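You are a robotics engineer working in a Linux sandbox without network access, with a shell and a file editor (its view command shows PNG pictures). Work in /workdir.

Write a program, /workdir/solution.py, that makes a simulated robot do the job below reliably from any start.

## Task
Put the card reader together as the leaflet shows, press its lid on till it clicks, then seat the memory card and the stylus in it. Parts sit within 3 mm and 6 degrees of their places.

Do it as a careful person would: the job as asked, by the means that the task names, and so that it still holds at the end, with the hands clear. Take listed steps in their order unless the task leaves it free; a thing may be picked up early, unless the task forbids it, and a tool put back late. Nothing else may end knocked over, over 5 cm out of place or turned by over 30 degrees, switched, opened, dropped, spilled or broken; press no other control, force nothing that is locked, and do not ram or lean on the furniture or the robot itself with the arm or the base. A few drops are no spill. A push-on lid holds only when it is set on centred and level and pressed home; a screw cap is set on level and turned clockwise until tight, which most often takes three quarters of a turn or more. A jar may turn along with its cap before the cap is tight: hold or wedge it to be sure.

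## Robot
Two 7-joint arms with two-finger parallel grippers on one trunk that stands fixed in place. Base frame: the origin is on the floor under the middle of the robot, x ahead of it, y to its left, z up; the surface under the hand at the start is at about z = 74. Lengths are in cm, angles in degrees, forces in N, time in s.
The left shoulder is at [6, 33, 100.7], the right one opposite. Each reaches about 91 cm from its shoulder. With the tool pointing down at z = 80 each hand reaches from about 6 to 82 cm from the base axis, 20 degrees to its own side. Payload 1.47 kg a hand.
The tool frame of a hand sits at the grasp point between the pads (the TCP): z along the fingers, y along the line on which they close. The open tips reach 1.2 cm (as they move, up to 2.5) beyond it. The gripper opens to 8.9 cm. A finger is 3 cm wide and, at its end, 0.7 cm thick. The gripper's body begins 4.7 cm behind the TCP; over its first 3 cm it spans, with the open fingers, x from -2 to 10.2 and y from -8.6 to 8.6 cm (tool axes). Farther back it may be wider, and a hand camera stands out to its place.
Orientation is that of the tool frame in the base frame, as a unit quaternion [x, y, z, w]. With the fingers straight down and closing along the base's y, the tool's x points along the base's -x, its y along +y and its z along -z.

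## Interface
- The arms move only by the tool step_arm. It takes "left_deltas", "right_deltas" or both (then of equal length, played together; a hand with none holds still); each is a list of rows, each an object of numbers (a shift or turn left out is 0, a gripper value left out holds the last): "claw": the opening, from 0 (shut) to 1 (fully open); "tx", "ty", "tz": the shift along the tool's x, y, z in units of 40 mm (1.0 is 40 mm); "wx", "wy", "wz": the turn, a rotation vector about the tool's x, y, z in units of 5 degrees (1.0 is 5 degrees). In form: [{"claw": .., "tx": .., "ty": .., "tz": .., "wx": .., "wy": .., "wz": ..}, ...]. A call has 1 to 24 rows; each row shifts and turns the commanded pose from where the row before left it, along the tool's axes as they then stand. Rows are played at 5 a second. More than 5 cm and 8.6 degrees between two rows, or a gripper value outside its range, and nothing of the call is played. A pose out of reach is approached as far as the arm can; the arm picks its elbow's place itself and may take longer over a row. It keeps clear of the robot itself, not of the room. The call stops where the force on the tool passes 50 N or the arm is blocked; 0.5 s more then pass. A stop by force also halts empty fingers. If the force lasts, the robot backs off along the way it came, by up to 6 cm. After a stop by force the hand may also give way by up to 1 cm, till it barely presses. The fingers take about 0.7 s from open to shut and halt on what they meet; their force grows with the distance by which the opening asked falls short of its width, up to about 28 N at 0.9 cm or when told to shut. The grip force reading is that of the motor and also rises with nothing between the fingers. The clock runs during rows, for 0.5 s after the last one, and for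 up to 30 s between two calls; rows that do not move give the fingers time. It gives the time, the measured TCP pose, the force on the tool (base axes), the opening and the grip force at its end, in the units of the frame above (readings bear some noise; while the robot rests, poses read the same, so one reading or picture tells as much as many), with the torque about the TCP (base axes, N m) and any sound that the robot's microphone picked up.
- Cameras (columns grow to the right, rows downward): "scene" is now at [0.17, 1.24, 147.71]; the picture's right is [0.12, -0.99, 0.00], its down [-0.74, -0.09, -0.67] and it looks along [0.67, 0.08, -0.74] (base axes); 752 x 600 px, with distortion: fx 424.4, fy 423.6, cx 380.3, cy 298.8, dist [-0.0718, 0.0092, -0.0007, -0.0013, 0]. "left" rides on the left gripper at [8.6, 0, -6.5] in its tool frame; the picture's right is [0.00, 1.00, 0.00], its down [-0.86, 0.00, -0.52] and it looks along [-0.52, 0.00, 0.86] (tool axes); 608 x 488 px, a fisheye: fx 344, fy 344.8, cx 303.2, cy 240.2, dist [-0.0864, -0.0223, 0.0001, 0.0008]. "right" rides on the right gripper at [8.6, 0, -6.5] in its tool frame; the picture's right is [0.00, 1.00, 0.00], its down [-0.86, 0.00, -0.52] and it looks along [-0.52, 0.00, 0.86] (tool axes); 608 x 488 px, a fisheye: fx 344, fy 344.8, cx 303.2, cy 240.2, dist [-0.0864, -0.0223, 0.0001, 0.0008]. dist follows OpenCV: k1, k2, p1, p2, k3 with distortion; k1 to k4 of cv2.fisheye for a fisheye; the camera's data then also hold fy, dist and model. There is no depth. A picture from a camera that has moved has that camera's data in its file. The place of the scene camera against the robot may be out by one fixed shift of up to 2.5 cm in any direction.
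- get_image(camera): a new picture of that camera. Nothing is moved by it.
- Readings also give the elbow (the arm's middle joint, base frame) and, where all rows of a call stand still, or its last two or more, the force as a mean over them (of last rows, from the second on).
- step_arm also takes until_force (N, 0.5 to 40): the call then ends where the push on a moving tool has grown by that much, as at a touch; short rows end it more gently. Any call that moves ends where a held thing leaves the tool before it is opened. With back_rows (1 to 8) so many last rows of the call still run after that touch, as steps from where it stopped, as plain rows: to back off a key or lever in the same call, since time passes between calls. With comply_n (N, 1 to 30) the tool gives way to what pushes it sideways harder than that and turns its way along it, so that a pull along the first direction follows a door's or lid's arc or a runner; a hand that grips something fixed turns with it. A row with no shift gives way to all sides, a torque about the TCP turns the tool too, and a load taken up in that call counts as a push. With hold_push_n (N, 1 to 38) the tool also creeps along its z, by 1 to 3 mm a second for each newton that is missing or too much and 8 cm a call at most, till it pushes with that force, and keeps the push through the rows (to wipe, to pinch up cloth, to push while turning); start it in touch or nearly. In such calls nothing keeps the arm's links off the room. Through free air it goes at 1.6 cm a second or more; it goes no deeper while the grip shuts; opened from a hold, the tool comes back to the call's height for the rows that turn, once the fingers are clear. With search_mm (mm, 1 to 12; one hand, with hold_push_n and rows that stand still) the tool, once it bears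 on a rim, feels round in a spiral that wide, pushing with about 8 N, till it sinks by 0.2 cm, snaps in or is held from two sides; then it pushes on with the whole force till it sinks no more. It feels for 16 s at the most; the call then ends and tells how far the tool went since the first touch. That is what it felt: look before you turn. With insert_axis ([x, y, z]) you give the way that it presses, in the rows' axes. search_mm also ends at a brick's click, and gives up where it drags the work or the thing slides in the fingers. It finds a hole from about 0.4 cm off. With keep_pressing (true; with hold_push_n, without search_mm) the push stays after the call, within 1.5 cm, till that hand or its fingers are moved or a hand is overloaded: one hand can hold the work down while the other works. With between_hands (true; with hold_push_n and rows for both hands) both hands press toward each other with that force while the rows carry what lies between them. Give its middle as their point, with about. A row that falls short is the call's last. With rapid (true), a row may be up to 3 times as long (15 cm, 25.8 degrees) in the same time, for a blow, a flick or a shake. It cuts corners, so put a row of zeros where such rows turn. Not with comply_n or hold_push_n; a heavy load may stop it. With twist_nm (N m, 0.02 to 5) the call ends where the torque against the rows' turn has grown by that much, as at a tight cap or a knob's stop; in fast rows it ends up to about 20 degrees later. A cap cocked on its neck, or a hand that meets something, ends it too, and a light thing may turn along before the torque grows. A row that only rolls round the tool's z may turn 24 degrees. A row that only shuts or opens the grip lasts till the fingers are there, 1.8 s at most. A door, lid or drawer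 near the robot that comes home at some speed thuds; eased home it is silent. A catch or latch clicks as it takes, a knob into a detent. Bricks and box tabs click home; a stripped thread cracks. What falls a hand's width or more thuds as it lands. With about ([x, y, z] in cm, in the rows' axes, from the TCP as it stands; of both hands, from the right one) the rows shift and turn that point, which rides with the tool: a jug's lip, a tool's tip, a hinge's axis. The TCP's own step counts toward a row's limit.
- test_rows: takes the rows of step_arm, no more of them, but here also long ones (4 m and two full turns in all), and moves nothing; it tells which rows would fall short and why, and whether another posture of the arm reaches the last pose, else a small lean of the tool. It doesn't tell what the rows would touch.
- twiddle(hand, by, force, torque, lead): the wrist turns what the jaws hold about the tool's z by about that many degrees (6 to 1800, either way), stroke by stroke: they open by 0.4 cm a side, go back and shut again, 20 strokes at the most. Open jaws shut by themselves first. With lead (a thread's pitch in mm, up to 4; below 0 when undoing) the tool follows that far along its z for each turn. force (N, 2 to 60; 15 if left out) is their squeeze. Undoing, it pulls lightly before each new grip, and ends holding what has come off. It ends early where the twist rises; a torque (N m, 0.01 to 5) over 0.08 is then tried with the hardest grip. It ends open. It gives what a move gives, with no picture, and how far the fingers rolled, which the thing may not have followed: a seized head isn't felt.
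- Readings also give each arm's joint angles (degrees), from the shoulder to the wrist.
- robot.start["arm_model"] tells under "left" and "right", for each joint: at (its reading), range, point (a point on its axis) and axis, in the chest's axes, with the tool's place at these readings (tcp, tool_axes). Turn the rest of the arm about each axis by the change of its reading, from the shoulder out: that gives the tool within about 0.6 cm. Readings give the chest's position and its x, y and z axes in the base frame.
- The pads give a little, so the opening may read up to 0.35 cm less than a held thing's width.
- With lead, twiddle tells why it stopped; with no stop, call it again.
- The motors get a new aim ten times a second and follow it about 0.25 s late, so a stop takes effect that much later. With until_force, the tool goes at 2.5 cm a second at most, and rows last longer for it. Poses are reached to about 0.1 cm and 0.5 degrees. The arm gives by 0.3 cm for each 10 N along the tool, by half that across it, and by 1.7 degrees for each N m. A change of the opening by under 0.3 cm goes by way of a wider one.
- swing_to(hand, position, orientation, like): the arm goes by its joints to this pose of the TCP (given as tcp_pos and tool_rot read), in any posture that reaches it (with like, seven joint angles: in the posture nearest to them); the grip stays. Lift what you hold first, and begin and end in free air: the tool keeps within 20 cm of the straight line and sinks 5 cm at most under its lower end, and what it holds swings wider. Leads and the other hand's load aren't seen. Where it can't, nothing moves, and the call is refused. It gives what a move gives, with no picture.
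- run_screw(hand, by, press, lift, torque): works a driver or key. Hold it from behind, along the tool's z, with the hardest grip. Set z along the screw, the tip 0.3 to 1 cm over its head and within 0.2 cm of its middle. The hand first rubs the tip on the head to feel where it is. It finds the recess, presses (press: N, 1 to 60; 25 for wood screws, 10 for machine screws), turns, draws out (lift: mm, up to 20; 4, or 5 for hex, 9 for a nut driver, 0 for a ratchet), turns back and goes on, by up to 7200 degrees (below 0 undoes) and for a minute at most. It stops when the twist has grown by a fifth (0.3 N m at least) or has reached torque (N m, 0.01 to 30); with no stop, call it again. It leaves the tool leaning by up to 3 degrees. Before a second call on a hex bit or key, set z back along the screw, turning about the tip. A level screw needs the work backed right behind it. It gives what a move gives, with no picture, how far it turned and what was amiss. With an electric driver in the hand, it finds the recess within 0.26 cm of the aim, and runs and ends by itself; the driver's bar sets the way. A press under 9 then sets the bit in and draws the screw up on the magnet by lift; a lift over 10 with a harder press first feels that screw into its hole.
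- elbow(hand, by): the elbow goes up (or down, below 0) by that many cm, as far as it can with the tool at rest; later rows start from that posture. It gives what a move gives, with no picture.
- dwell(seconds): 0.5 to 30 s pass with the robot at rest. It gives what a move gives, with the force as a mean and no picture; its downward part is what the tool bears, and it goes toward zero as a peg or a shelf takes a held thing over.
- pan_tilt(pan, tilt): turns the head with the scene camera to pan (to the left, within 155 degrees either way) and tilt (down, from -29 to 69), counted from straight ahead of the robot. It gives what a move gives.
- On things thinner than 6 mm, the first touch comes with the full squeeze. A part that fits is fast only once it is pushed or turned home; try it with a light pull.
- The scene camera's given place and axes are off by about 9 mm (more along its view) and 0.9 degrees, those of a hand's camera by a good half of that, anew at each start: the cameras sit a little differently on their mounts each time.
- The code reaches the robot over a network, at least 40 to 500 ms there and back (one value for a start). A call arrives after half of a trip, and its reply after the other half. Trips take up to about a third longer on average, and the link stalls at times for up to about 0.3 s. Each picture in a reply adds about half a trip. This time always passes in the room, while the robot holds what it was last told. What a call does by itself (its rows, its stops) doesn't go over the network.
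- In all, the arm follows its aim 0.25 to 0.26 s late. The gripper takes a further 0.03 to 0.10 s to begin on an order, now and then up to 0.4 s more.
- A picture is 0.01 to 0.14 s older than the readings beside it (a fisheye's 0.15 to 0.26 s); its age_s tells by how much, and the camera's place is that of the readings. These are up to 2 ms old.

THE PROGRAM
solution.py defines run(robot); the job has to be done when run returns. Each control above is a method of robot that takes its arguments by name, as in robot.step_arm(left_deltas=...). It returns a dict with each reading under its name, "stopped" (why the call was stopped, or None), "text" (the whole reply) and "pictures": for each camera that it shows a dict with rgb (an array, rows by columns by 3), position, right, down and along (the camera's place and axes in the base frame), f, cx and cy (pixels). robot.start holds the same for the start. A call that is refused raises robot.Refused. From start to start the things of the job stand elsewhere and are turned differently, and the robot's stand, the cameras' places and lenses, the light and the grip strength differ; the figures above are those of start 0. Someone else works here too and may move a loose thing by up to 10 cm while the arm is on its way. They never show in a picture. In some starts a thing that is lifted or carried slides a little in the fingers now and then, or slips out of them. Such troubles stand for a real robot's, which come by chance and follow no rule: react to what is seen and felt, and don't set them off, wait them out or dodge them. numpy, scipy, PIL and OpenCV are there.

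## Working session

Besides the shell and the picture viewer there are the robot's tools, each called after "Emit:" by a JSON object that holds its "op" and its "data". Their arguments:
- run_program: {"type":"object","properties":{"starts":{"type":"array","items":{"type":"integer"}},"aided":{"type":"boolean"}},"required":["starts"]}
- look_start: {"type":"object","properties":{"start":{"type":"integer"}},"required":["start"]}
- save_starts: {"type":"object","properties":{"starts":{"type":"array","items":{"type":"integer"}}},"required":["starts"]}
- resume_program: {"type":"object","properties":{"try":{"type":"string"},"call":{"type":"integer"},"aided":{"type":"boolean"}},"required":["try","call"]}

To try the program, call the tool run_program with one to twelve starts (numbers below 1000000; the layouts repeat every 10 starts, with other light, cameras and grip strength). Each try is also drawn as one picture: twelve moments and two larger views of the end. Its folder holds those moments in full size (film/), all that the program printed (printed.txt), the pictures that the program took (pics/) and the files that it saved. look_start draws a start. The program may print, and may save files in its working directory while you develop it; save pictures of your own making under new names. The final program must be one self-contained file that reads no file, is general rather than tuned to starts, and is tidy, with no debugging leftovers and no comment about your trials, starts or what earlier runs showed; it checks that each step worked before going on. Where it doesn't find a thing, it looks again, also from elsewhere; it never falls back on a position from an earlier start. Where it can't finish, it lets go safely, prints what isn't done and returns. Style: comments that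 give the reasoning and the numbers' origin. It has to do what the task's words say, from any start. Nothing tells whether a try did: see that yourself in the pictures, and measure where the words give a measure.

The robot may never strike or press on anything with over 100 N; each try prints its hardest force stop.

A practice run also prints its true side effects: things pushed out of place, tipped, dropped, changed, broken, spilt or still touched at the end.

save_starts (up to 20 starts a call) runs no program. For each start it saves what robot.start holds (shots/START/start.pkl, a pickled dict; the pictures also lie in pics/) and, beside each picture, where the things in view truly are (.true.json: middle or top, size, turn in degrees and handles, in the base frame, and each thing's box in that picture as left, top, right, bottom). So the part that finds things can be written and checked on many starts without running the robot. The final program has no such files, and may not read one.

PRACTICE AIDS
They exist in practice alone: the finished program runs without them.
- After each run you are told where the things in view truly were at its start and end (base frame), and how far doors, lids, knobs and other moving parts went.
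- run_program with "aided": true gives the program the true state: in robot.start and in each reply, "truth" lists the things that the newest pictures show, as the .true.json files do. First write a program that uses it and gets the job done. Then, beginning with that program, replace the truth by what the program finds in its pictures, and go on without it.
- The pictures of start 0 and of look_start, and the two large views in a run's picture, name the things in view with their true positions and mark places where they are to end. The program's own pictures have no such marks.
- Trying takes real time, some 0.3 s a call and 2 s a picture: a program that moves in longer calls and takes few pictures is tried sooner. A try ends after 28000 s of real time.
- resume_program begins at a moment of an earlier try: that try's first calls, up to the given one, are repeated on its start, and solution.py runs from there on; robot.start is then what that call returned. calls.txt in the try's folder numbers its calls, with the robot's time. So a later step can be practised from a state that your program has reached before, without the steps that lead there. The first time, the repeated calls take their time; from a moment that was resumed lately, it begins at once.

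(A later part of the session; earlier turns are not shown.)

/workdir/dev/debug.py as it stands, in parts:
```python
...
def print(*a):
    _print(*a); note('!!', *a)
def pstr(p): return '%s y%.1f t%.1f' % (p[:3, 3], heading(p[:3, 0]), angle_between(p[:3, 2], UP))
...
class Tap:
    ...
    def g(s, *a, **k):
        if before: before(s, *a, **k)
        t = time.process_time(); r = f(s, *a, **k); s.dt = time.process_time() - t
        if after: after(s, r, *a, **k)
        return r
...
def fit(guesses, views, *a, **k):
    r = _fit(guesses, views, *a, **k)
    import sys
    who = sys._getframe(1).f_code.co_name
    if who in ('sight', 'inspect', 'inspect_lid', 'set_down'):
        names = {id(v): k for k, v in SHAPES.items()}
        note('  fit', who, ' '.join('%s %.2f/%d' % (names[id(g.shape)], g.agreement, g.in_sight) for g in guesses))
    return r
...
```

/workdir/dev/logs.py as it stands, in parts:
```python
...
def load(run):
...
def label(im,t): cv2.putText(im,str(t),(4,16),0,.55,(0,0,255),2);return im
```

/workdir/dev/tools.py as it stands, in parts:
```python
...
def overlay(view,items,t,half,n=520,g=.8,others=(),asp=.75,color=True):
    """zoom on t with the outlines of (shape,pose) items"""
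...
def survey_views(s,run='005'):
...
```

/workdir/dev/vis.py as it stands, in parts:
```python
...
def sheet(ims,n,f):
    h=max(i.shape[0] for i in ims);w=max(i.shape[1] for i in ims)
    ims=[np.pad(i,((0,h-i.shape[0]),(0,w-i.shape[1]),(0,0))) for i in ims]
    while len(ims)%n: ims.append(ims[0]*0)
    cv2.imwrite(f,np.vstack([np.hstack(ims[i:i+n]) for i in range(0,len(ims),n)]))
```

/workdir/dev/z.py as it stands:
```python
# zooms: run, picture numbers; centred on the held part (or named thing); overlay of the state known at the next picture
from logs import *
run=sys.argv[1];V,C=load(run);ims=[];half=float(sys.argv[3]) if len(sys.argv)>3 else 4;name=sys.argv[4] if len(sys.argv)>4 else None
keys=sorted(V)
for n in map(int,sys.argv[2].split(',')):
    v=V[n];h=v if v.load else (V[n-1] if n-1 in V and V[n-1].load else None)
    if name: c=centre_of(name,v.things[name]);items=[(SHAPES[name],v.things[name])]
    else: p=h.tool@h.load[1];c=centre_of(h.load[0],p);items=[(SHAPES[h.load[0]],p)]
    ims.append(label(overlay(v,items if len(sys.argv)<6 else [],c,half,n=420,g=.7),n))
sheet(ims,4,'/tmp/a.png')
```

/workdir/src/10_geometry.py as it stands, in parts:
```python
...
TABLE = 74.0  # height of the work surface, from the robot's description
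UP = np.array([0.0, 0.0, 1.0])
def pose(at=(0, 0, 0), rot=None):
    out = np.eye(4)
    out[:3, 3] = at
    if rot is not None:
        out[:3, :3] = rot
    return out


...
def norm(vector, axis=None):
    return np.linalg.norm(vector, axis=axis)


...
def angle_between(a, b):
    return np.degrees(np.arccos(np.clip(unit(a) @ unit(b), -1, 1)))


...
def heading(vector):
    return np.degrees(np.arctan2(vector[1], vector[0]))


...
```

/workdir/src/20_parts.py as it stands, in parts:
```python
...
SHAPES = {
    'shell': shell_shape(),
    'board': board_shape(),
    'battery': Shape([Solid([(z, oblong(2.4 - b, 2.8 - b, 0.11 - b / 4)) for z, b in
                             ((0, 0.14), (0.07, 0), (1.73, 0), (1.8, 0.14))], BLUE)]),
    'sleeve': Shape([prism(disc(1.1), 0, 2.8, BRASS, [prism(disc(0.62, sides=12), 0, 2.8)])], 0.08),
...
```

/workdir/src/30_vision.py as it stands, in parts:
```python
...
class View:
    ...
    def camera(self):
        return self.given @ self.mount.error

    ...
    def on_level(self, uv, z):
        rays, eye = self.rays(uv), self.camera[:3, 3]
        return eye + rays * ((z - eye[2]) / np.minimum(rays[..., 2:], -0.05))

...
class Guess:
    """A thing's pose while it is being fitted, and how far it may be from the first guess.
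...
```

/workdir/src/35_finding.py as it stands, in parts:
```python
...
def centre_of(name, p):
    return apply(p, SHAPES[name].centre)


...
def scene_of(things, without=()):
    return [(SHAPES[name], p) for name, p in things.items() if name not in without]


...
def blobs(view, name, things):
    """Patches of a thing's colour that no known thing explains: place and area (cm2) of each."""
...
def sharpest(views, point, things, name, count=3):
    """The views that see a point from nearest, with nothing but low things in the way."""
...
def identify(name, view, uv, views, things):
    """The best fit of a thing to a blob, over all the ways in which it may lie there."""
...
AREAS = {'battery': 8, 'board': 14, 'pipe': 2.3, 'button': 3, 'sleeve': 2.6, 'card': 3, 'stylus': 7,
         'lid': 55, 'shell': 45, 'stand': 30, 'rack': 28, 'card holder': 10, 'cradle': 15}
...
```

View /tmp/a.png

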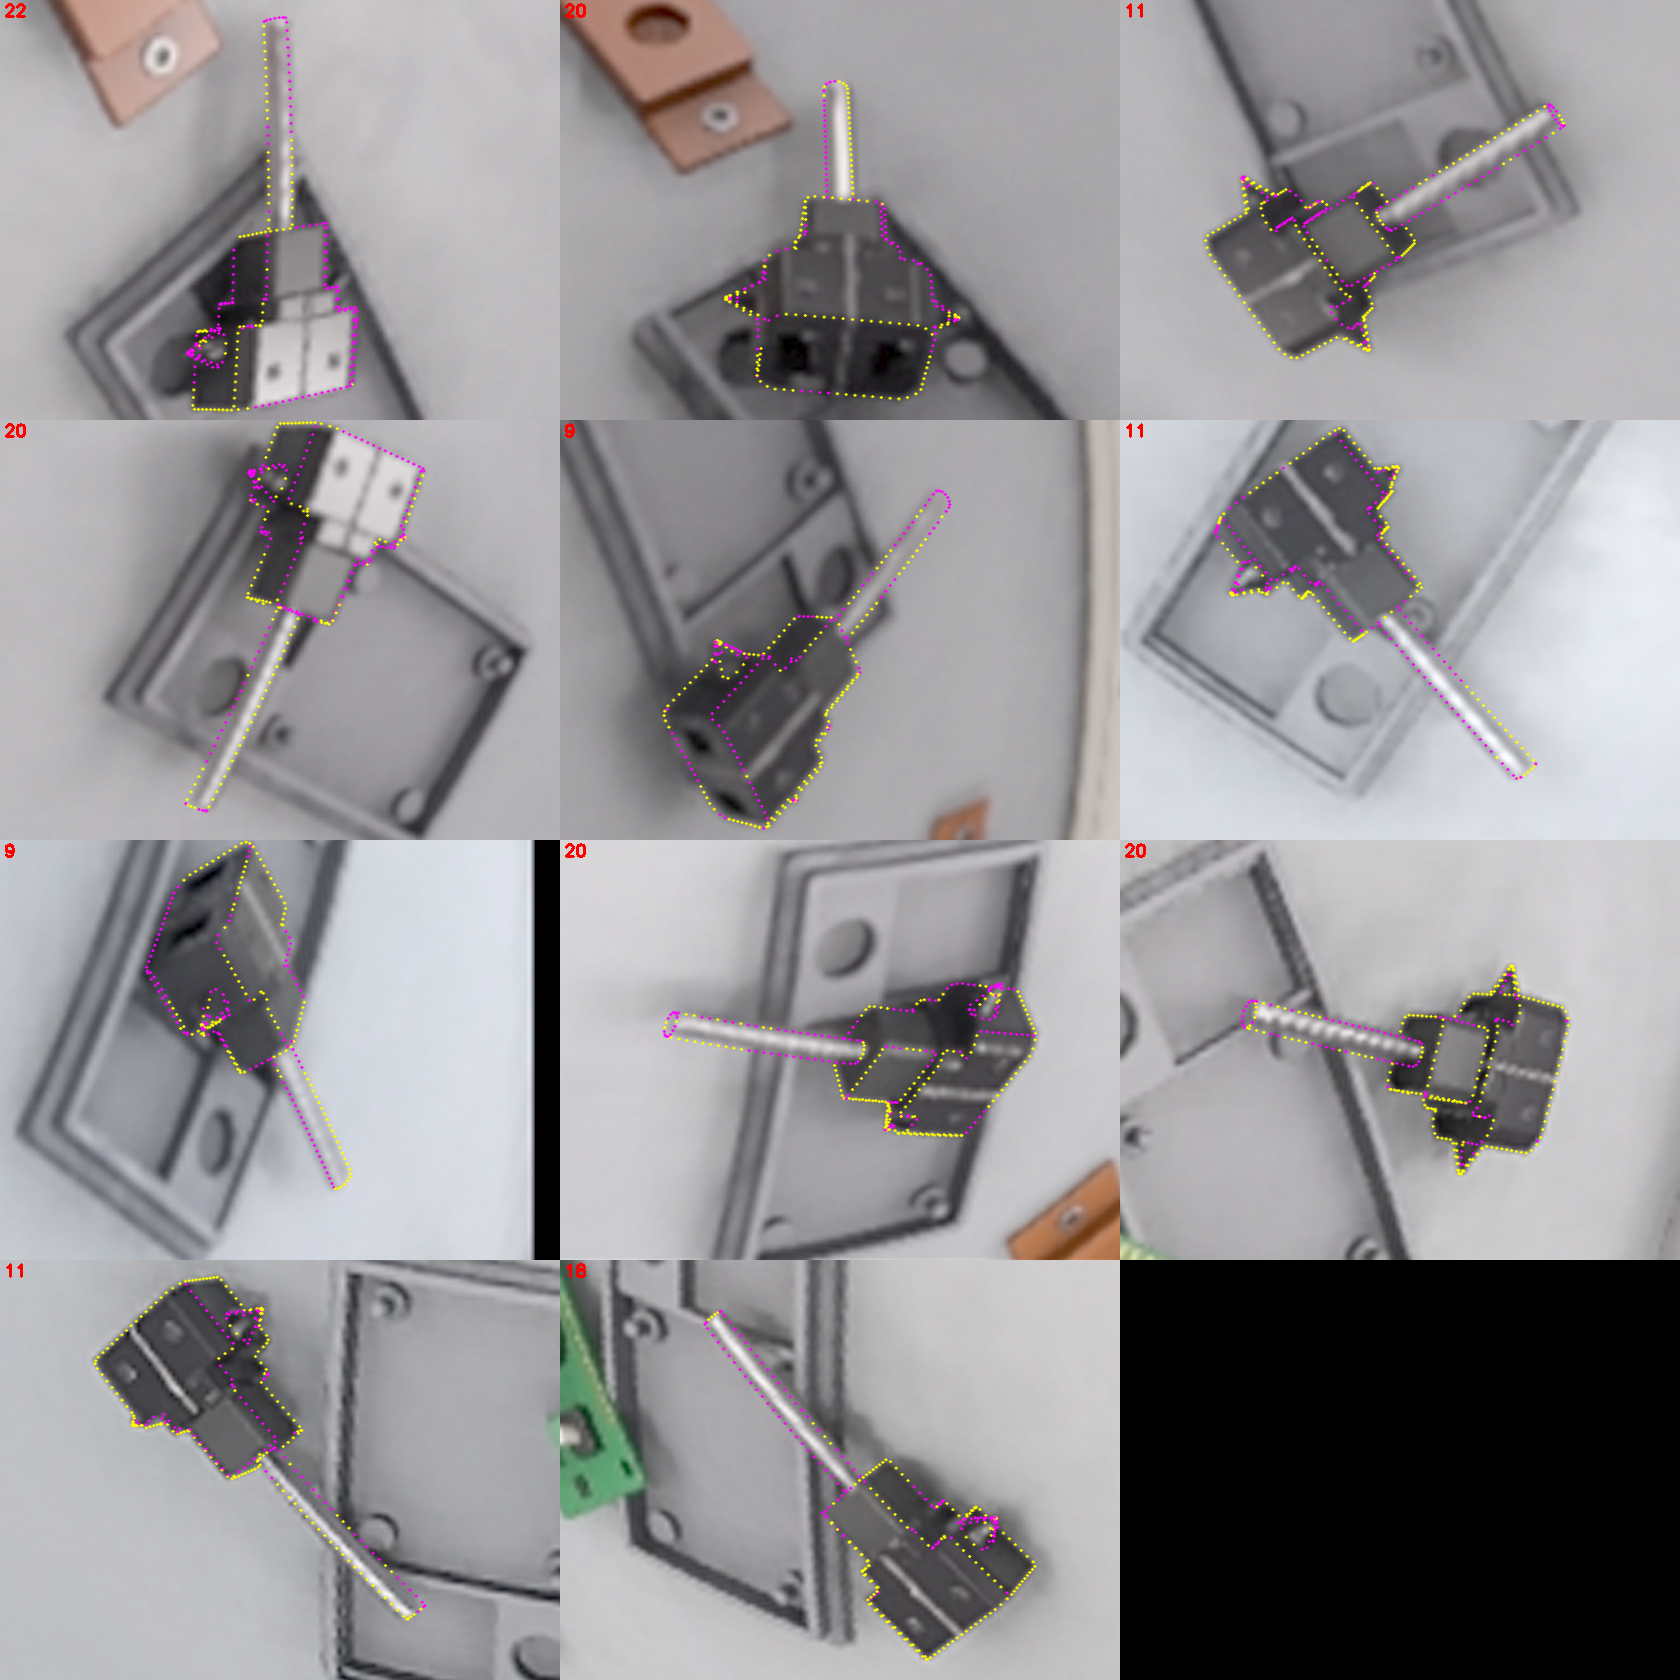

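```bash
cd /workdir; cat > dev/sv.py <<'E'
from logs import *
def survey_set(run):
    V,C=load(run);keys=sorted(V)
    nxt=next(V[k] for k in keys if 'shell' in V[k].things)
    M={}
    for k in keys:
        if k>=nxt.n and V[k].side not in M: M[V[k].side]=V[k].mount
    views=[V[k] for k in keys if k<nxt.n]
    for v in views: v.mount=M.get(v.side,v.mount)
    T={}
    for v in views: T.update(v.truth)
    return views,dict(nxt.things),T
E
cat > dev/t26.py <<'E'
from sv import *
for run in sys.argv[1].split(','):
    if run[:3]=='005':
        views,S,T=survey_views(int(run[-1]));things=pickle.load(open(f'dev/things{run[-1]}.pkl','rb'))
    else: views,things,T=survey_set(run)
    name='stylus';th={n:p for n,p in things.items() if n not in('stylus','shell')};c=np.array(T[name]['centre']);print('==',run,flush=True)
    leads=[]
    for view in views:
        for uv,area in blobs(view,name,th):
            odd=abs(np.log(area/AREAS[name]))
            if odd<1.5: leads.append((odd+norm(view.on_level(uv,TABLE+1)-view.camera[:3,3])/20,view,uv,area))
    for _,view,uv,area in sorted(leads,key=lambda l:l[0])[:5]:
        t0=time.time();g=identify(name,view,uv,views,th)
        if g is None: continue
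        near=sharpest(views,g.centre,th,name)
        per=[]
        for v in near:
            h=Guess(g.shape,g.pose,[1e-3]*6);fit([h],[v],(1.5,),scene_of(th));per.append('%.2f/%d'%(h.agreement,h.in_sight))
        print('  area %.1f err %.2f tilt %.0f/%.0f yaw %.0f/%.0f agr %.2f'%(area,norm(g.centre-c),angle_between(g.pose[:3,2],UP),T[name]['tilt'],heading(g.pose[:3,0]),T[name]['yaw'],g.agreement),per,'%.0fs'%(time.time()-t0),flush=True)
E
export OMP_NUM_THREADS=1; (timeout 570 python dev/t26.py 014_start5,014_start1,014_start2,014_start4,014_start6,014_start8,011_start0 > /tmp/a.txt 2>&1 & timeout 570 python dev/t26.py 005_start0,005_start1,005_start2,005_start5,005_start8,005_start9,011_start3,011_start7 > /tmp/b.txt 2>&1; wait); cat /tmp/a.txt /tmp/b.txt
```

```text
== 014_start5
  area 5.6 err 2.06 tilt 72/79 yaw 59/146 agr 0.31 ['0.29/212', '0.38/201', '0.17/170'] 9s
  area 9.2 err 0.12 tilt 70/79 yaw -37/146 agr 0.39 ['0.36/250', '0.40/245'] 8s
  area 14.8 err 42.76 tilt 24/79 yaw 132/146 agr 0.31 ['0.31/218'] 5s
  area 14.8 err 53.02 tilt 33/79 yaw -103/146 agr 0.26 ['0.27/142'] 8s
  area 15.8 err 34.61 tilt 34/79 yaw 123/146 agr 0.27 ['0.22/170'] 8s
== 014_start1
  area 6.9 err 0.12 tilt 90/90 yaw -55/-54 agr 0.64 ['0.68/313', '0.48/288', '0.63/263'] 9s
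  area 5.6 err 0.12 tilt 90/90 yaw -55/-54 agr 0.65 ['0.67/313', '0.48/288', '0.63/263'] 10s
  area 9.6 err 0.12 tilt 90/90 yaw -55/-54 agr 0.60 ['0.67/328', '0.48/288', '0.62/262'] 14s
  area 11.2 err 0.23 tilt 91/90 yaw -53/-54 agr 0.56 ['0.69/304', '0.41/271', '0.55/262'] 11s
  area 14.7 err 38.06 tilt 87/90 yaw -19/-54 agr 0.16 ['0.17/290', '0.15/274'] 7s
== 014_start2
  area 8.1 err 0.11 tilt 90/90 yaw -139/-140 agr 0.60 ['0.66/301', '0.56/275', '0.61/363'] 8s
  area 8.5 err 3.27 tilt 81/90 yaw 120/-140 agr 0.26 ['0.07/266', '0.39/237'] 11s
  area 11.4 err 0.11 tilt 90/90 yaw -139/-140 agr 0.66 ['0.66/291', '0.65/252', '0.70/317'] 11s
  area 5.1 err 1.70 tilt 131/90 yaw -93/-140 agr 0.30 ['0.14/202', '0.37/301', '0.35/212'] 12s
== 014_start4
  area 7.5 err 0.14 tilt 94/95 yaw -137/-137 agr 0.72 ['0.76/329', '0.75/286', '0.72/275'] 9s
  area 6.5 err 0.11 tilt 94/95 yaw -137/-137 agr 0.70 ['0.78/323', '0.77/281', '0.69/275'] 9s
  area 8.3 err 0.11 tilt 95/95 yaw -136/-137 agr 0.75 ['0.82/321', '0.75/280', '0.65/275'] 8s
  area 2.6 err 0.07 tilt 95/95 yaw -136/-137 agr 0.78 ['0.84/328', '0.76/279', '0.65/275'] 7s
  area 15.1 err 37.20 tilt 78/95 yaw 35/-137 agr 0.18 ['0.12/276', '0.27/249'] 8s
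== 014_start6
  area 7.6 err 0.07 tilt 90/90 yaw -81/-81 agr 0.71 ['0.73/325', '0.68/236'] 9s
  area 9.2 err 46.98 tilt 107/90 yaw -19/-81 agr 0.14 ['0.08/226'] 6s
  area 4.1 err 0.07 tilt 90/90 yaw -81/-81 agr 0.70 ['0.73/325', '0.67/236'] 7s
  area 3.4 err 0.07 tilt 90/90 yaw -81/-81 agr 0.69 ['0.72/325', '0.66/235'] 7s
  area 2.6 err 0.18 tilt 87/90 yaw 99/-81 agr 0.48 ['0.43/352', '0.56/215'] 8s
== 014_start8
  area 7.0 err 0.11 tilt 78/77 yaw -166/-166 agr 0.58 ['0.51/265', '0.56/363', '0.69/256'] 10s
  area 6.7 err 0.99 tilt 102/77 yaw 148/-166 agr 0.27 ['0.29/222', '0.20/309', '0.34/248'] 9s
  area 4.3 err 17.22 tilt 34/77 yaw -113/-166 agr 0.33 ['0.26/208'] 10s
  area 13.9 err 0.04 tilt 77/77 yaw -165/-166 agr 0.64 ['0.56/271', '0.61/358', '0.74/251'] 13s
  area 14.5 err 43.24 tilt 24/77 yaw 135/-166 agr 0.26 ['0.27/215'] 6s
== 011_start0
  area 6.5 err 0.44 tilt 87/79 yaw -13/-13 agr 0.49 ['0.41/250', '0.56/258'] 9s
  area 6.2 err 0.35 tilt 85/79 yaw -14/-13 agr 0.53 ['0.54/254', '0.52/250'] 8s
  area 9.6 err 0.36 tilt 85/79 yaw -14/-13 agr 0.53 ['0.54/254', '0.52/251'] 7s
  area 14.3 err 39.18 tilt 31/79 yaw 50/-13 agr 0.24 ['0.23/183'] 7s
  area 2.7 err 17.00 tilt 92/79 yaw 22/-13 agr 0.29 ['0.26/338', '0.34/270'] 10s
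== 005_start0
  area 8.4 err 0.10 tilt 80/79 yaw -15/-13 agr 0.53 ['0.56/256', '0.55/282', '0.50/234'] 10s
  area 5.9 err 0.10 tilt 80/79 yaw -15/-13 agr 0.53 ['0.56/256', '0.55/282', '0.50/234'] 11s
  area 8.3 err 0.16 tilt 75/79 yaw -17/-13 agr 0.55 ['0.53/257', '0.60/281', '0.54/227'] 10s
  area 10.1 err 0.08 tilt 78/79 yaw -17/-13 agr 0.56 ['0.54/250', '0.59/287', '0.54/231'] 8s
  area 3.9 err 4.73 tilt 101/79 yaw 128/-13 agr 0.33 ['0.27/298', '0.39/270', '0.33/319'] 12s
== 005_start1
  area 4.3 err 0.24 tilt 91/90 yaw -53/-54 agr 0.57 ['0.74/252', '0.50/270', '0.42/259'] 9s
  area 10.2 err 0.48 tilt 93/90 yaw -58/-54 agr 0.51 ['0.70/231', '0.37/250', '0.44/283'] 11s
  area 7.1 err 63.03 tilt 99/90 yaw 175/-54 agr 0.35 ['0.35/249'] 6s
  area 12.7 err 0.31 tilt 90/90 yaw -54/-54 agr 0.60 ['0.62/253', '0.61/240', '0.62/255'] 10s
  area 5.8 err 62.60 tilt 82/90 yaw -153/-54 agr 0.22 ['0.06/236', '0.30/214', '0.28/254'] 8s
== 005_start2
  area 9.2 err 0.22 tilt 89/90 yaw -139/-140 agr 0.57 ['0.52/241', '0.65/257', '0.55/251'] 12s
  area 8.0 err 0.23 tilt 89/90 yaw -139/-140 agr 0.57 ['0.53/241', '0.66/257', '0.54/250'] 13s
  area 7.6 err 0.21 tilt 89/90 yaw -140/-140 agr 0.58 ['0.53/241', '0.65/258', '0.54/249'] 11s
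  area 5.3 err 0.23 tilt 89/90 yaw -139/-140 agr 0.57 ['0.52/241', '0.66/257', '0.54/250'] 12s
  area 13.8 err 0.23 tilt 89/90 yaw -139/-140 agr 0.57 ['0.53/241', '0.66/257', '0.53/250'] 11s
== 005_start5
  area 11.3 err 0.12 tilt 81/79 yaw 147/146 agr 0.62 ['0.60/294', '0.60/260', '0.67/312'] 7s
  area 10.1 err 5.09 tilt 92/79 yaw -13/146 agr 0.29 ['0.30/266', '0.25/314', '0.28/238'] 12s
  area 9.9 err 5.10 tilt 89/79 yaw 168/146 agr 0.29 ['0.28/230', '0.28/298', '0.30/271'] 9s
  area 2.5 err 0.12 tilt 81/79 yaw 147/146 agr 0.62 ['0.60/294', '0.60/259', '0.68/312'] 12s
  area 7.5 err 0.12 tilt 81/79 yaw 147/146 agr 0.62 ['0.59/294', '0.59/259', '0.68/312'] 6s
== 005_start8
  area 6.8 err 3.52 tilt 90/77 yaw -49/-166 agr 0.28 ['0.27/255', '0.18/231', '0.25/256'] 11s
  area 8.0 err 0.21 tilt 79/77 yaw -13/-166 agr 0.61 ['0.71/221', '0.57/195', '0.54/214'] 10s
  area 4.5 err 14.56 tilt 64/77 yaw -45/-166 agr 0.21 ['0.32/231', '0.15/227', '0.18/201'] 10s
  area 6.2 err 3.49 tilt 87/77 yaw 128/-166 agr 0.32 ['0.30/241', '0.27/249', '0.16/307'] 12s
  area 5.7 err 0.21 tilt 77/77 yaw -166/-166 agr 0.74 ['0.75/245', '0.82/234', '0.68/260'] 16s
== 005_start9
  area 6.0 err 0.22 tilt 100/102 yaw -127/-130 agr 0.64 ['0.59/286', '0.83/218', '0.56/254'] 11s
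  area 7.4 err 0.22 tilt 100/102 yaw -127/-130 agr 0.64 ['0.59/285', '0.83/218', '0.55/254'] 9s
  area 4.3 err 0.21 tilt 100/102 yaw -130/-130 agr 0.61 ['0.58/292', '0.78/225', '0.53/235'] 9s
  area 8.8 err 0.20 tilt 100/102 yaw -129/-130 agr 0.62 ['0.58/287', '0.79/219', '0.53/232'] 11s
  area 7.7 err 0.14 tilt 101/102 yaw -130/-130 agr 0.57 ['0.46/288', '0.80/228', '0.51/233'] 12s
== 011_start3
  area 5.3 err 0.06 tilt 0/0 yaw -12/-13 agr 0.75 ['0.78/221', '0.66/154', '0.78/223'] 13s
  area 4.3 err 22.34 tilt 78/0 yaw -96/-13 agr 0.24 ['0.21/230', '0.28/199', '0.28/235'] 11s
  area 8.3 err 0.22 tilt 0/0 yaw -12/-13 agr 0.70 ['0.57/220', '0.69/152', '0.43/229'] 6s
  area 10.1 err 0.06 tilt 0/0 yaw -13/-13 agr 0.75 ['0.76/222', '0.66/154', '0.78/223'] 9s
  area 3.0 err 0.06 tilt 0/0 yaw -13/-13 agr 0.75 ['0.77/221', '0.67/154', '0.78/223'] 8s
== 011_start7
  area 6.0 err 44.60 tilt 1/90 yaw -133/28 agr 0.27 ['0.27/166'] 7s
  area 9.2 err 0.07 tilt 90/90 yaw 27/28 agr 0.71 ['0.58/287', '0.82/329'] 10s
  area 7.6 err 0.07 tilt 90/90 yaw 27/28 agr 0.70 ['0.58/287', '0.82/329'] 5s
  area 3.9 err 20.83 tilt 83/90 yaw -21/28 agr 0.25 ['0.31/349', '0.34/245'] 12s
  area 2.6 err 44.27 tilt 91/90 yaw -1/28 agr 0.27 ['0.20/338', '0.38/241'] 7s
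```

```bash
cd /workdir; for s in 1 2 4 6 8; do echo "=========== $s"; grep -v '^\[2[0-9]\]    ' runs/014_start$s/notes.txt | grep -v -e beside -e watcher -e swing_to -e 'sight held' | cut -c1-170 | grep -B9 -A9 '!!' | grep -v 'put together' | head -70; done
```

```text
=========== 1
[217]  inserted at [40.75 -3.22 79.89]
[222]   fit inspect card 0.80/195 lid 0.80/882
[222] inspect card True [0.05 0.   1.14 0.53] lost set() seated ['shell', 'board', 'battery', 'sleeve', 'button', 'pipe', 'lid']
[222] == advance stylus lost set() t 517
[222] plan stylus ('left', 'w2.75', 'cost 7.5', 'final', 'tilt 45->45', 'goal [44.21 -3.02 74.22] y-0.8 t0.0') cpu 5
[227]     elbow left [-2.1, 17.9, 55.0, 137.6, -59.5, 72.2, 153.8]
[227]    TEXT ['left hand out of reach, approached as far as the arm can: row 1']
[231] picked stylus [42.52 23.06 75.  ] y-30.0 t90.0 w 2.81 vs plan mm[-0.   0.6  0. ] deg[-0.  0.  0.]
[234]    stop {} [ 45.89 -57.95  97.34] F [-0.2, -0.2, 0.3] w 8.83 stopped in row 1 (left hand): the held thing left the tool
[234] !! stylus: the right arm did not arrive: stopped in row 1 (left hand): the held thing left the tool; the commanded pose is now the measured one
[238] == advance stylus lost {'stylus'} t 570
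[238] search stylus
[245]   found [40.3   7.65 75.  ] y16.1 t90.0 cpu 9
[245] == advance stylus lost set() t 585
[245] plan stylus ('left', 'w2.75', 'cost 8.4', 'final', 'tilt 30->60', 'goal [44.24 -3.07 74.22] y-1.3 t0.0') cpu 7
[253] picked stylus [40.34  7.77 75.01] y16.5 t90.0 w 2.80 vs plan mm[-0.  -0.5 -0. ] deg[ 0. -0. -0.]
[256]     elbow left [-15.4, 18.4, 31.0, 136.8, 81.1, 49.2, -146.9]
[256]    TEXT ['left hand out of reach, approached as far as the arm can: row 1']
[259]   fit sight stylus 0.65/357 lid 0.85/1002
[262]    stop {'until_force': 3.0} [44.45 -0.14 81.29] F [0.7, 0.2, 0.8] w 2.8 stopped in row 14 (left hand): touch
[262]  inserted at [44.45 -0.14 81.29]
[267]   fit inspect stylus 0.73/334 lid 0.79/820
[267] inspect stylus True [0.02 0.01 0.59 0.09] lost set() seated ['shell', 'board', 'battery', 'sleeve', 'button', 'pipe', 'lid', 'card']
=========== 2
[22] plan stylus ('left', 'w6.90', 'cost 13.4', '', 'tilt 2->15', 'goal [47.73 19.99 75.  ] y-30.0 t90.0') cpu 7
[30] picked stylus [72.6   4.9  75.59] y-138.9 t88.8 w 6.93 vs plan mm[0. 0. 0.] deg[0. 0. 0.]
[33]   fit set_down stylus 0.61/224
[34]    stop {'until_force': 3.0} [46.48 16.71 76.69] F [0.7, 0.0, 0.9] w 6.93 stopped in row 10 (left hand): touch
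[38] set down; goal [47.73 19.99 75.  ] y-30.0 t90.0 lost set()
[38] == advance shell lost set() t 110
[38] plan shell ('left', 'w5.00', 'cost 3.9', 'final', 'tilt 0->0', 'goal [44.  0. 74.] y0.0 t0.0') cpu 1
[45] picked shell [69.49  9.43 74.  ] y-122.1 t0.0 w 5.01 vs plan mm[ 0.  -0.  -0.8] deg[0. 0. 0.]
[47]    stop {} [69.26  9.19 80.77] F [0.5, 0.3, 0.1] w 0.0 stopped in row 4 (left hand): the held thing left the tool
[47] !! shell: the left arm did not arrive: stopped in row 4 (left hand): the held thing left the tool; the commanded pose is now the measured one
[51] == advance shell lost {'shell'} t 132
[51] search shell
[55]   found [69.69  9.88 74.  ] y-113.4 t0.0 cpu 5
[55] == advance shell lost set() t 140
[55] plan shell ('left', 'w5.00', 'cost 3.9', 'final', 'tilt 0->0', 'goal [44.  0. 74.] y0.0 t0.0') cpu 1
[64] picked shell [69.68  9.83 74.  ] y-113.5 t0.0 w 5.04 vs plan mm[ 0.  -0.  -0.7] deg[0. 0. 0.]
[68]   fit set_down shell 0.64/448
[69]    stop {'until_force': 3.0} [44.14 -0.12 76.88] F [-0.7, -0.9, 0.6] w 5.04 stopped in row 12 (left hand): touch
[73] set down; goal [44.  0. 74.] y0.0 t0.0 lost set()
[73] == advance board lost set() t 179
[73] plan board ('left', 'w0.78', 'cost 4.3', 'final', 'tilt 15->15', 'goal [42.73 -0.08 74.7 ] y0.1 t0.0') cpu 1
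[78] !! board: the board is not where it was
[82] == advance board lost {'board'} t 199
[82] search board
[86]   found [72.36 35.26 74.  ] y129.0 t0.0 cpu 4
[86] == advance board lost set() t 209
[86] plan board ('left', 'w0.78', 'cost 4.1', 'final', 'tilt 0->0', 'goal [42.73 -0.08 74.7 ] y0.1 t0.0') cpu 1
[94] picked board [72.46 35.21 74.  ] y128.9 t0.0 w 0.76 vs plan mm[-0.  -0.   0.7] deg[0. 0. 0.]
[100]   fit sight board 0.70/718 shell 0.64/761
[102]    stop {'until_force': 3.0} [41.44  1.14 77.99] F [-0.3, 0.0, 0.1] w 0.76 stopped in row 14 (left hand): touch
[102]  inserted at [41.44  1.14 77.99]
--
[279]    stop {'hold_push_n': 6, 'search_mm': 3} [47.76  3.48 85.01] F [-0.4, -0.3, 5.2] w 2.79 
[283]   fit sight stylus 0.63/336 lid 0.83/797
[285]    stop {'until_force': 3.0} [47.5   3.43 85.07] F [-0.5, 0.8, 0.7] w 2.79 stopped in row 8 (left hand): touch
[286]    stop {'until_force': 3.0} [47.6   3.43 85.05] F [-0.1, 0.7, -0.1] w 2.79 stopped in row 8 (left hand): touch
[287]    TEXT ['the left tool went since the first touch: [-0.46, 0.1, -0.9]']
[287]    stop {'hold_push_n': 6, 'search_mm': 3} [47.15  3.51 84.13] F [-1.2, 0.5, 0.3] w 2.79 stopped in row 3 (left hand): it sank and bears again, or is held from two 
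[288]    stop {'until_force': 8} [47.21  3.54 84.12] F [0.6, -0.4, 0.9] w 2.79 stopped in row 5 (left hand): touch
[288]  inserted at [47.21  3.54 84.12]
[293]   fit inspect stylus 0.75/431 lid 0.22/891
[293] !! stylus: the reader is not where it was
[297] == advance stylus lost {'lid'} t 744
[297] search lid
[304]   found [43.63 -1.17 74.5 ] y-8.9 t0.1 cpu 5
[304] == advance stylus lost set() t 764
[304] plan stylus ('right', 'w2.05', 'cost 3.6', 'final', 'tilt 12->0', 'goal [46.73 -0.13 74.2 ] y-8.9 t0.0') cpu 5
[312] picked stylus [46.68 -0.17 76.52] y-7.6 t11.5 w 2.07 vs plan mm[-0.   0.1 -0.7] deg[0. 0. 0.]
[317]   fit sight stylus 0.59/331 lid 0.87/823
[320]    stop {'until_force': 3.0} [46.71 -0.23 82.64] F [-0.5, -0.3, 0.2] w 2.07 stopped in row 14 (right hand): touch
[320]  inserted at [46.71 -0.23 82.64]
[325]   fit inspect stylus 0.67/309 lid 0.82/806
[325] inspect stylus True [0.04 0.04 1.03 0.2 ] lost set() seated ['shell', 'board', 'battery', 'sleeve', 'button', 'pipe', 'lid', 'card']
=========== 4
[39] set down; goal [44.73 20.99 75.  ] y-30.0 t90.0 lost set()
[39] == advance shell lost set() t 36
[39] plan board ('right', 'w3.00', 'cost 8.9', '', 'tilt 21->30', 'goal [40.  5. 74.] y60.0 t0.0') cpu 3
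[48] picked board [70.72  2.15 74.77] y-59.6 t12.8 w 3.02 vs plan mm[ 0.1  0.1 -0.6] deg[-0. -0.  0.]
[52]   fit set_down board 0.82/364
[53]    stop {'until_force': 3.0} [38.93  5.43 77.4 ] F [0.4, -0.2, 0.9] w 3.02 stopped in row 13 (right hand): touch
[57] set down; goal [40.  5. 74.] y60.0 t0.0 lost set()
[57] == advance shell lost set() t 36
[57] plan shell ('left', 'w5.00', 'cost 3.8', 'final', 'tilt 0->0', 'goal [49. -7. 74.] y0.0 t0.0') cpu 1
[67] !! shell: the fingers missed the shell
[71] == advance shell lost {'shell'} t 175
[71] search shell
[77]   found [57.58 -3.66 74.  ] y-95.4 t0.0 cpu 4
[77] == advance shell lost set() t 187
[77] plan shell ('left', 'w5.00', 'cost 3.7', 'final', 'tilt 0->0', 'goal [49. -7. 74.] y0.0 t0.0') cpu 1
[87] picked shell [57.53 -3.6  74.  ] y-95.6 t0.0 w 5.04 vs plan mm[ 0.  -0.  -0.6] deg[0. 0. 0.]
[91]   fit set_down shell 0.67/457
[92]    stop {'until_force': 3.0} [49.03 -6.88 76.9 ] F [-0.1, 1.1, -0.2] w 5.04 stopped in row 11 (left hand): touch
[96] set down; goal [49. -7. 74.] y0.0 t0.0 lost set()
--
[293]    TEXT ['left hand out of reach, approached as far as the arm can: row 1']
[296]   fit sight stylus 0.78/360 lid 0.86/854
[298]     elbow left [-137.3, -23.0, 163.9, 115.8, 75.7, 46.3, 60.7]
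[298]    TEXT ['left hand out of reach, approached as far as the arm can: row 1']
[299]    stop {'until_force': 3.0} [51.94 -3.2  84.74] F [0.0, 0.9, -0.2] w 2.8 stopped in row 10 (left hand): touch
[301]    stop {'until_force': 3.0} [52.06 -3.07 82.  ] F [-0.2, -0.5, 1.3] w 2.8 stopped in row 13 (left hand): touch
[301]  inserted at [52.06 -3.07 82.  ]
[306]   fit inspect stylus 0.84/374 lid 0.85/885
[306] inspect stylus True [0.1  0.03 0.09 0.33] lost set() seated ['shell', 'board', 'battery', 'sleeve', 'button', 'pipe', 'lid', 'card']
=========== 6
[84] plan sleeve ('right', 'w1.10', 'cost 5.1', 'final', 'tilt 0->0', 'goal [48.9  -0.5  74.24] y-179.3 t0.0') cpu 4
[94] picked sleeve [ 55.03 -24.53  74.  ] y-177.8 t0.0 w 1.03 vs plan mm[0.  0.  0.2] deg[0. 0. 0.]
[100]   fit sight sleeve 0.62/188 board 0.76/587 shell 0.59/580
[102]    stop {'until_force': 3.0} [48.95 -0.45 78.88] F [0.3, 0.2, 0.4] w 1.03 stopped in row 14 (right hand): touch
[102]  inserted at [48.95 -0.45 78.88]
[107]   fit inspect sleeve 0.80/271 board 0.70/768 shell 0.57/630
[107] inspect sleeve True [ 0.03 -0.02  0.34  0.  ] lost set() seated ['shell', 'board', 'battery']
[107] == advance button lost set() t 269
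[107] plan button ('left', 'w1.28', 'cost 4.9', 'final', 'tilt 0->0', 'goal [43.27 -2.9  75.21] y-89.0 t0.0') cpu 4
[113] !! button: the button is not where it was
[117] == advance button lost {'button'} t 308
[117] search button
[122]   found [ 37.19 -17.19  74.  ] y-7.5 t0.0 cpu 1
[122] == advance button lost set() t 316
[122] plan button ('left', 'w1.28', 'cost 4.9', 'final', 'tilt 0->0', 'goal [43.27 -2.9  75.21] y-89.0 t0.0') cpu 3
[130] picked button [ 37.17 -17.1   74.  ] y-112.5 t0.0 w 1.27 vs plan mm[ 0.  -0.   0.2] deg[0. 0. 0.]
[135]   fit sight button 0.48/176 board 0.67/591
[137]    stop {'until_force': 3.0} [43.44 -3.3  78.84] F [0.4, -0.8, 0.1] w 1.27 stopped in row 14 (left hand): touch
[138]    stop {'until_force': 8} [43.47 -3.31 78.84] F [0.1, 0.2, 0.5] w 1.27 stopped in row 6 (left hand): touch
--
[158]   fit sight pipe 0.70/182 board 0.69/796
[160]    stop {'until_force': 3.0} [46.19 -3.44 78.85] F [0.4, 0.5, -0.2] w 0.99 stopped in row 17 (right hand): touch
[160]  inserted at [46.19 -3.44 78.85]
[165]   fit inspect pipe 0.72/235 board 0.60/701
[165] inspect pipe True [ 0.06 -0.04  2.24  0.01] lost set() seated ['shell', 'board', 'battery', 'sleeve', 'button']
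[165] == advance lid lost set() t 414
[165] plan lid ('left', 'w5.60', 'cost 3.2', 'final', 'tilt 0->0', 'goal [46.09 -1.93 74.54] y0.3 t0.0') cpu 1
[175] picked lid [65.11 31.5  73.99] y160.4 t0.0 w 5.59 vs plan mm[ 0.  -0.  -0.4] deg[0. 0. 0.]
[177]    stop {} [57.56 13.09 82.23] F [-0.4, -1.6, 0.3] w 0.0 stopped in row 13 (left hand): the held thing left the tool
[177] !! lid: the left arm did not arrive: stopped in row 13 (left hand): the held thing left the tool; the commanded pose is now the measured one
[181] == advance lid lost {'lid'} t 464
[181] search lid
[185]   found [61.24 21.26 73.99] y133.5 t0.0 cpu 4
[185] == advance lid lost set() t 472
[185] plan lid ('left', 'w5.60', 'cost 3.2', 'final', 'tilt 0->0', 'goal [46.04 -2.03 74.54] y0.9 t0.0') cpu 1
[192] picked lid [61.24 21.3  73.99] y133.3 t0.0 w 5.59 vs plan mm[ 0.   0.  -0.5] deg[0. 0. 0.]
[194]    stop {} [52.3   0.01 82.19] F [-2.5, -1.8, -0.5] w 0.0 stopped in row 16 (left hand): the held thing left the tool
[194] !! lid: the left arm did not arrive: stopped in row 16 (left hand): the held thing left the tool; the commanded pose is now the measured one
[198] == advance lid lost {'lid'} t 501
[198] search lid
[203]   found [55.66  7.3  74.43] y97.7 t11.1 cpu 7
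[203] == advance lid lost set() t 512
[203] plan lid ('right', 'w5.60', 'cost 3.8', 'final', 'tilt 11->0', 'goal [46.12 -2.15 74.54] y1.0 t0.0') cpu 1
[212] picked lid [55.64  7.19 74.49] y97.8 t12.1 w 5.60 vs plan mm[-0.  0. -0.] deg[-0. -0.  0.]
[218]   fit sight lid 0.60/815 board 0.75/342 shell 0.57/335
[220]    stop {'until_force': 3.0} [46.25 -2.09 78.03] F [-0.1, 0.6, 1.2] w 5.6 stopped in row 13 (right hand): touch
[220]  inserted at [46.25 -2.09 78.03]
--
[257] plan stylus ('left', 'w2.75', 'cost 7.2', 'final', 'tilt 45->45', 'goal [49.27 -0.59 74.18] y1.8 t0.0') cpu 7
[267] picked stylus [ 61.3  -16.75  75.01] y-81.4 t90.0 w 2.80 vs plan mm[-0.  -0.6 -0. ] deg[ 0. -0.  0.]
[271]     elbow left [-27.7, 18.9, 47.4, 133.3, 61.0, 33.3, 55.5]
[271]    TEXT ['left hand out of reach, approached as far as the arm can: row 1']
[274]   fit sight stylus 0.75/361 lid 0.84/782
[277]    stop {'until_force': 3.0} [49.27  1.69 82.12] F [0.4, -0.8, 0.7] w 2.8 stopped in row 14 (left hand): touch
[277]  inserted at [49.27  1.69 82.12]
[282]   fit inspect stylus 0.85/354 lid 0.78/863
[282] inspect stylus True [0.1  0.03 0.5  0.57] lost set() seated ['shell', 'board', 'battery', 'sleeve', 'button', 'pipe', 'lid', 'card']
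=========== 8
[123] picked button [57.65  5.58 74.  ] y65.0 t0.0 w 1.25 vs plan mm[ 0.  -0.   0.4] deg[0. 0. 0.]
[128]   fit sight button 0.62/192 board 0.63/645
[130]    stop {'until_force': 3.0} [41.31 -2.66 79.03] F [-0.2, 0.6, 0.9] w 1.25 stopped in row 14 (left hand): touch
[130]  inserted at [41.31 -2.66 79.03]
[135]   fit inspect button 0.84/340 board 0.60/681
[135] inspect button True [0.05 0.01 1.67 0.  ] lost set() seated ['shell', 'board', 'battery', 'sleeve']
[135] == advance pipe lost set() t 380
[135] plan pipe ('right', 'w2.40', 'cost 23.8', '', 'tilt 0->15', 'goal [ 45.4  -20.04  74.49] y-30.0 t90.0') cpu 5
[143]    stop {'until_force': 4.0} [ 72.88 -12.52  79.28] F [0.1, 0.1, 0.5] w 3.09 stopped in row 4 (right hand): touch
[143] !! pipe: the fingers met something on their way to the pipe
[147] == advance pipe lost {'pipe'} t 411
[147] search pipe
[151]   found [ 73.97 -13.74  74.49] y98.3 t90.0 cpu 2
[151] == advance pipe lost set() t 411
[151] plan pipe ('right', 'w2.40', 'cost 23.7', '', 'tilt 15->15', 'goal [ 44.8  -19.    74.49] y-90.0 t90.0') cpu 4
[158] picked pipe [ 73.95 -13.74  74.49] y10.2 t90.0 w 2.39 vs plan mm[-0.  0. -0.] deg[-0. -0.  0.]
[161]   fit set_down pipe 0.81/97
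[162]    stop {'until_force': 3.0} [ 45.96 -19.31  77.17] F [0.0, 0.0, 0.1] w 2.39 stopped in row 11 (right hand): touch
[166] set down; goal [ 44.8  -19.    74.49] y-90.0 t90.0 lost set()
--
[302] inspect card True [ 0.07 -0.    0.64  0.6 ] lost set() seated ['shell', 'board', 'battery', 'sleeve', 'button', 'pipe', 'lid']
[302] == advance stylus lost set() t 822
[302] plan stylus ('left', 'w2.75', 'cost 10.3', 'final', 'tilt 52->30', 'goal [47.05 -0.34 74.26] y-2.7 t0.0') cpu 8
[312] picked stylus [ 67.23 -17.65  74.23] y-165.6 t77.0 w 2.82 vs plan mm[-0.3 -0.6 -0.2] deg[-0.  0. -0.]
[318]   fit sight stylus 0.66/393 lid 0.83/736
[321]    stop {'until_force': 3.0} [47.22  2.18 82.43] F [-1.2, 0.2, 0.2] w 2.82 stopped in row 12 (left hand): touch
[321]  inserted at [47.22  2.18 82.43]
[326]   fit inspect stylus 0.76/369 lid 0.84/895
[326] inspect stylus True [0.07 0.03 0.28 1.39] lost set() seated ['shell', 'board', 'battery', 'sleeve', 'button', 'pipe', 'lid', 'card']
```

```bash
cd /workdir; grep -E '^\[(26[0-9]|27[0-9]|28[0-9]|29[0-5])\]' runs/014_start2/notes.txt | cut -c1-200; python dev/z.py 014_start2 274,275,282,283,292,293 6; for s in 1 2 4 6 8; do grep -c "stop {'until_force': 3.0}" runs/014_start$s/notes.txt; done
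```

```text
[261]     swing_to right [-25.8, -2.7, -2.9, 119.0, -0.1, 63.9, -86.6]
[269] picked stylus [47.73 20.04 75.01] y-30.7 t90.0 w 2.79 vs plan mm[-0.   0.6  0. ] deg[-0. -0. -0.]
[270]  beside [ 3.34 -0.78 -5.08] cpu 0.2
[272]  watcher [ 10.01 -12.97  10.82] tool y [ 0.99 -0.13 -0.  ] twist 48 -58
[274]   fit sight stylus 0.65/333 lid 0.82/823
[274]  sight held mm[-0.4  0.4  0.1] deg[0.1 0.6 0.2] reader mm[-1.3  0.1  0. ] deg[-0.  0. -0.] home [47.95  3.51 82.12]
[276]    stop {'until_force': 3.0} [47.99  3.44 85.18] F [0.3, 0.5, 0.5] w 2.79 stopped in row 8 (left hand): touch
[277]    stop {'until_force': 3.0} [47.98  3.53 85.15] F [-0.6, -0.3, 0.9] w 2.79 stopped in row 6 (left hand): touch
[278]    stop {'until_force': 3.0} [47.93  3.53 85.16] F [0.1, -0.7, 1.0] w 2.79 stopped in row 6 (left hand): touch
[279]    TEXT ['the left tool went since the first touch: [-0.23, -0.03, -0.12]']
[279]    stop {'hold_push_n': 6, 'search_mm': 3} [47.76  3.48 85.01] F [-0.4, -0.3, 5.2] w 2.79 
[283]   fit sight stylus 0.63/336 lid 0.83/797
[283]  sight held mm[ 0.5 -0.8 -1.1] deg[-0.4 -0.2 -0. ] reader mm[-3.6 -2.6  0. ] deg[-0.   0.  -0.1] home [47.55  3.39 82.19]
[285]    stop {'until_force': 3.0} [47.5   3.43 85.07] F [-0.5, 0.8, 0.7] w 2.79 stopped in row 8 (left hand): touch
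[286]    stop {'until_force': 3.0} [47.6   3.43 85.05] F [-0.1, 0.7, -0.1] w 2.79 stopped in row 8 (left hand): touch
[287]    TEXT ['the left tool went since the first touch: [-0.46, 0.1, -0.9]']
[287]    stop {'hold_push_n': 6, 'search_mm': 3} [47.15  3.51 84.13] F [-1.2, 0.5, 0.3] w 2.79 stopped in row 3 (left hand): it sank and bears again, or is held from two sides
[288]    stop {'until_force': 8} [47.21  3.54 84.12] F [0.6, -0.4, 0.9] w 2.79 stopped in row 5 (left hand): touch
[288]  inserted at [47.21  3.54 84.12]
[293]   fit inspect stylus 0.75/431 lid 0.22/891
[293] !! stylus: the reader is not where it was
11
18
17
11
15Traceback (most recent call last):
  File "/workdir/dev/z.py", line 6, in <module>
    v=V[n];h=v if v.load else (V[n-1] if n-1 in V and V[n-1].load else None)
      ~^^^
  File "/workdir/dev/logs.py", line 6, in __getitem__
    e=dict.__getitem__(s,n)
KeyError: 275
```

```bash
cd /workdir; cat > dev/z2.py <<'E'
# overlay of known state (held part + named thing) for pairs of views, using the state after the fit (next view's state)
from logs import *
run=sys.argv[1];V,C=load(run);ims=[];half=float(sys.argv[3]);name=sys.argv[4];keys=sorted(V)
for n in map(int,sys.argv[2].split(',')):
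    v=V[n];h=v if v.load else (V[n-1] if n-1 in V and V[n-1].load else None)
    nx=V[next((k for k in keys if k>n+1),keys[-1])]
    items=[(SHAPES[name],nx.things[name])];c=centre_of(name,nx.things[name])
    if h is not None: items.append((SHAPES[h.load[0]],h.tool@h.load[1]));c=(c+centre_of(h.load[0],items[1][1]))/2
    ims.append(label(overlay(v,items if len(sys.argv)<6 else [],c,half,n=560,g=.7),n))
    t=v.truth.get(name);print(n,pstr(nx.things[name]),t and (t['centre'],t['yaw']), v.truth.get('stylus'))
sheet(ims,3,'/tmp/a.png')
E
python dev/z2.py 014_start2 273,274,282,283,292,293 8 lid
```

```text
273 [44.474  0.323 74.517] yaw -7.51 tilt 0.05 ([44.6, 0.2, 75.8], -7.0) {'name': 'reader stylus tool', 'centre': [47.6, 7.4, 79.1], 'size': [3.9, 2.1, 6.9], 'yaw': -8.0, 'tilt': 1, 'foot_top_z': [75.6, 82.6]}
274 [44.474  0.323 74.517] yaw -7.51 tilt 0.05 ([44.6, 0.2, 75.8], -7.0) {'name': 'reader stylus tool', 'centre': [47.6, 7.4, 79.1], 'size': [3.9, 2.1, 6.9], 'yaw': -8.0, 'tilt': 1, 'foot_top_z': [75.6, 82.6]}
282 [44.081  0.111 74.503] yaw -7.60 tilt 0.05 ([44.2, 0.0, 75.8], -8.0) {'name': 'reader stylus tool', 'centre': [47.5, 7.4, 78.7], 'size': [3.9, 2.1, 6.9], 'yaw': -7.0, 'tilt': 2, 'foot_top_z': [75.2, 82.2]}
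283 [44.081  0.111 74.503] yaw -7.60 tilt 0.05 ([44.2, 0.0, 75.8], -8.0) {'name': 'reader stylus tool', 'centre': [47.5, 7.4, 78.7], 'size': [3.9, 2.1, 6.9], 'yaw': -7.0, 'tilt': 2, 'foot_top_z': [75.2, 82.2]}
292 [43.731  0.041 74.503] yaw -7.60 tilt 0.05 ([43.7, -1.3, 75.8], -9.0) {'name': 'reader stylus tool', 'centre': [46.8, 0.5, 79.8], 'size': [3.9, 2.1, 6.9], 'yaw': -7.0, 'tilt': 12, 'foot_top_z': [76.2, 83.5]}
293 [43.731  0.041 74.503] yaw -7.60 tilt 0.05 ([43.7, -1.3, 75.8], -9.0) {'name': 'reader stylus tool', 'centre': [46.8, 0.5, 79.8], 'size': [3.9, 2.1, 6.9], 'yaw': -7.0, 'tilt': 12, 'foot_top_z': [76.2, 83.5]}
```

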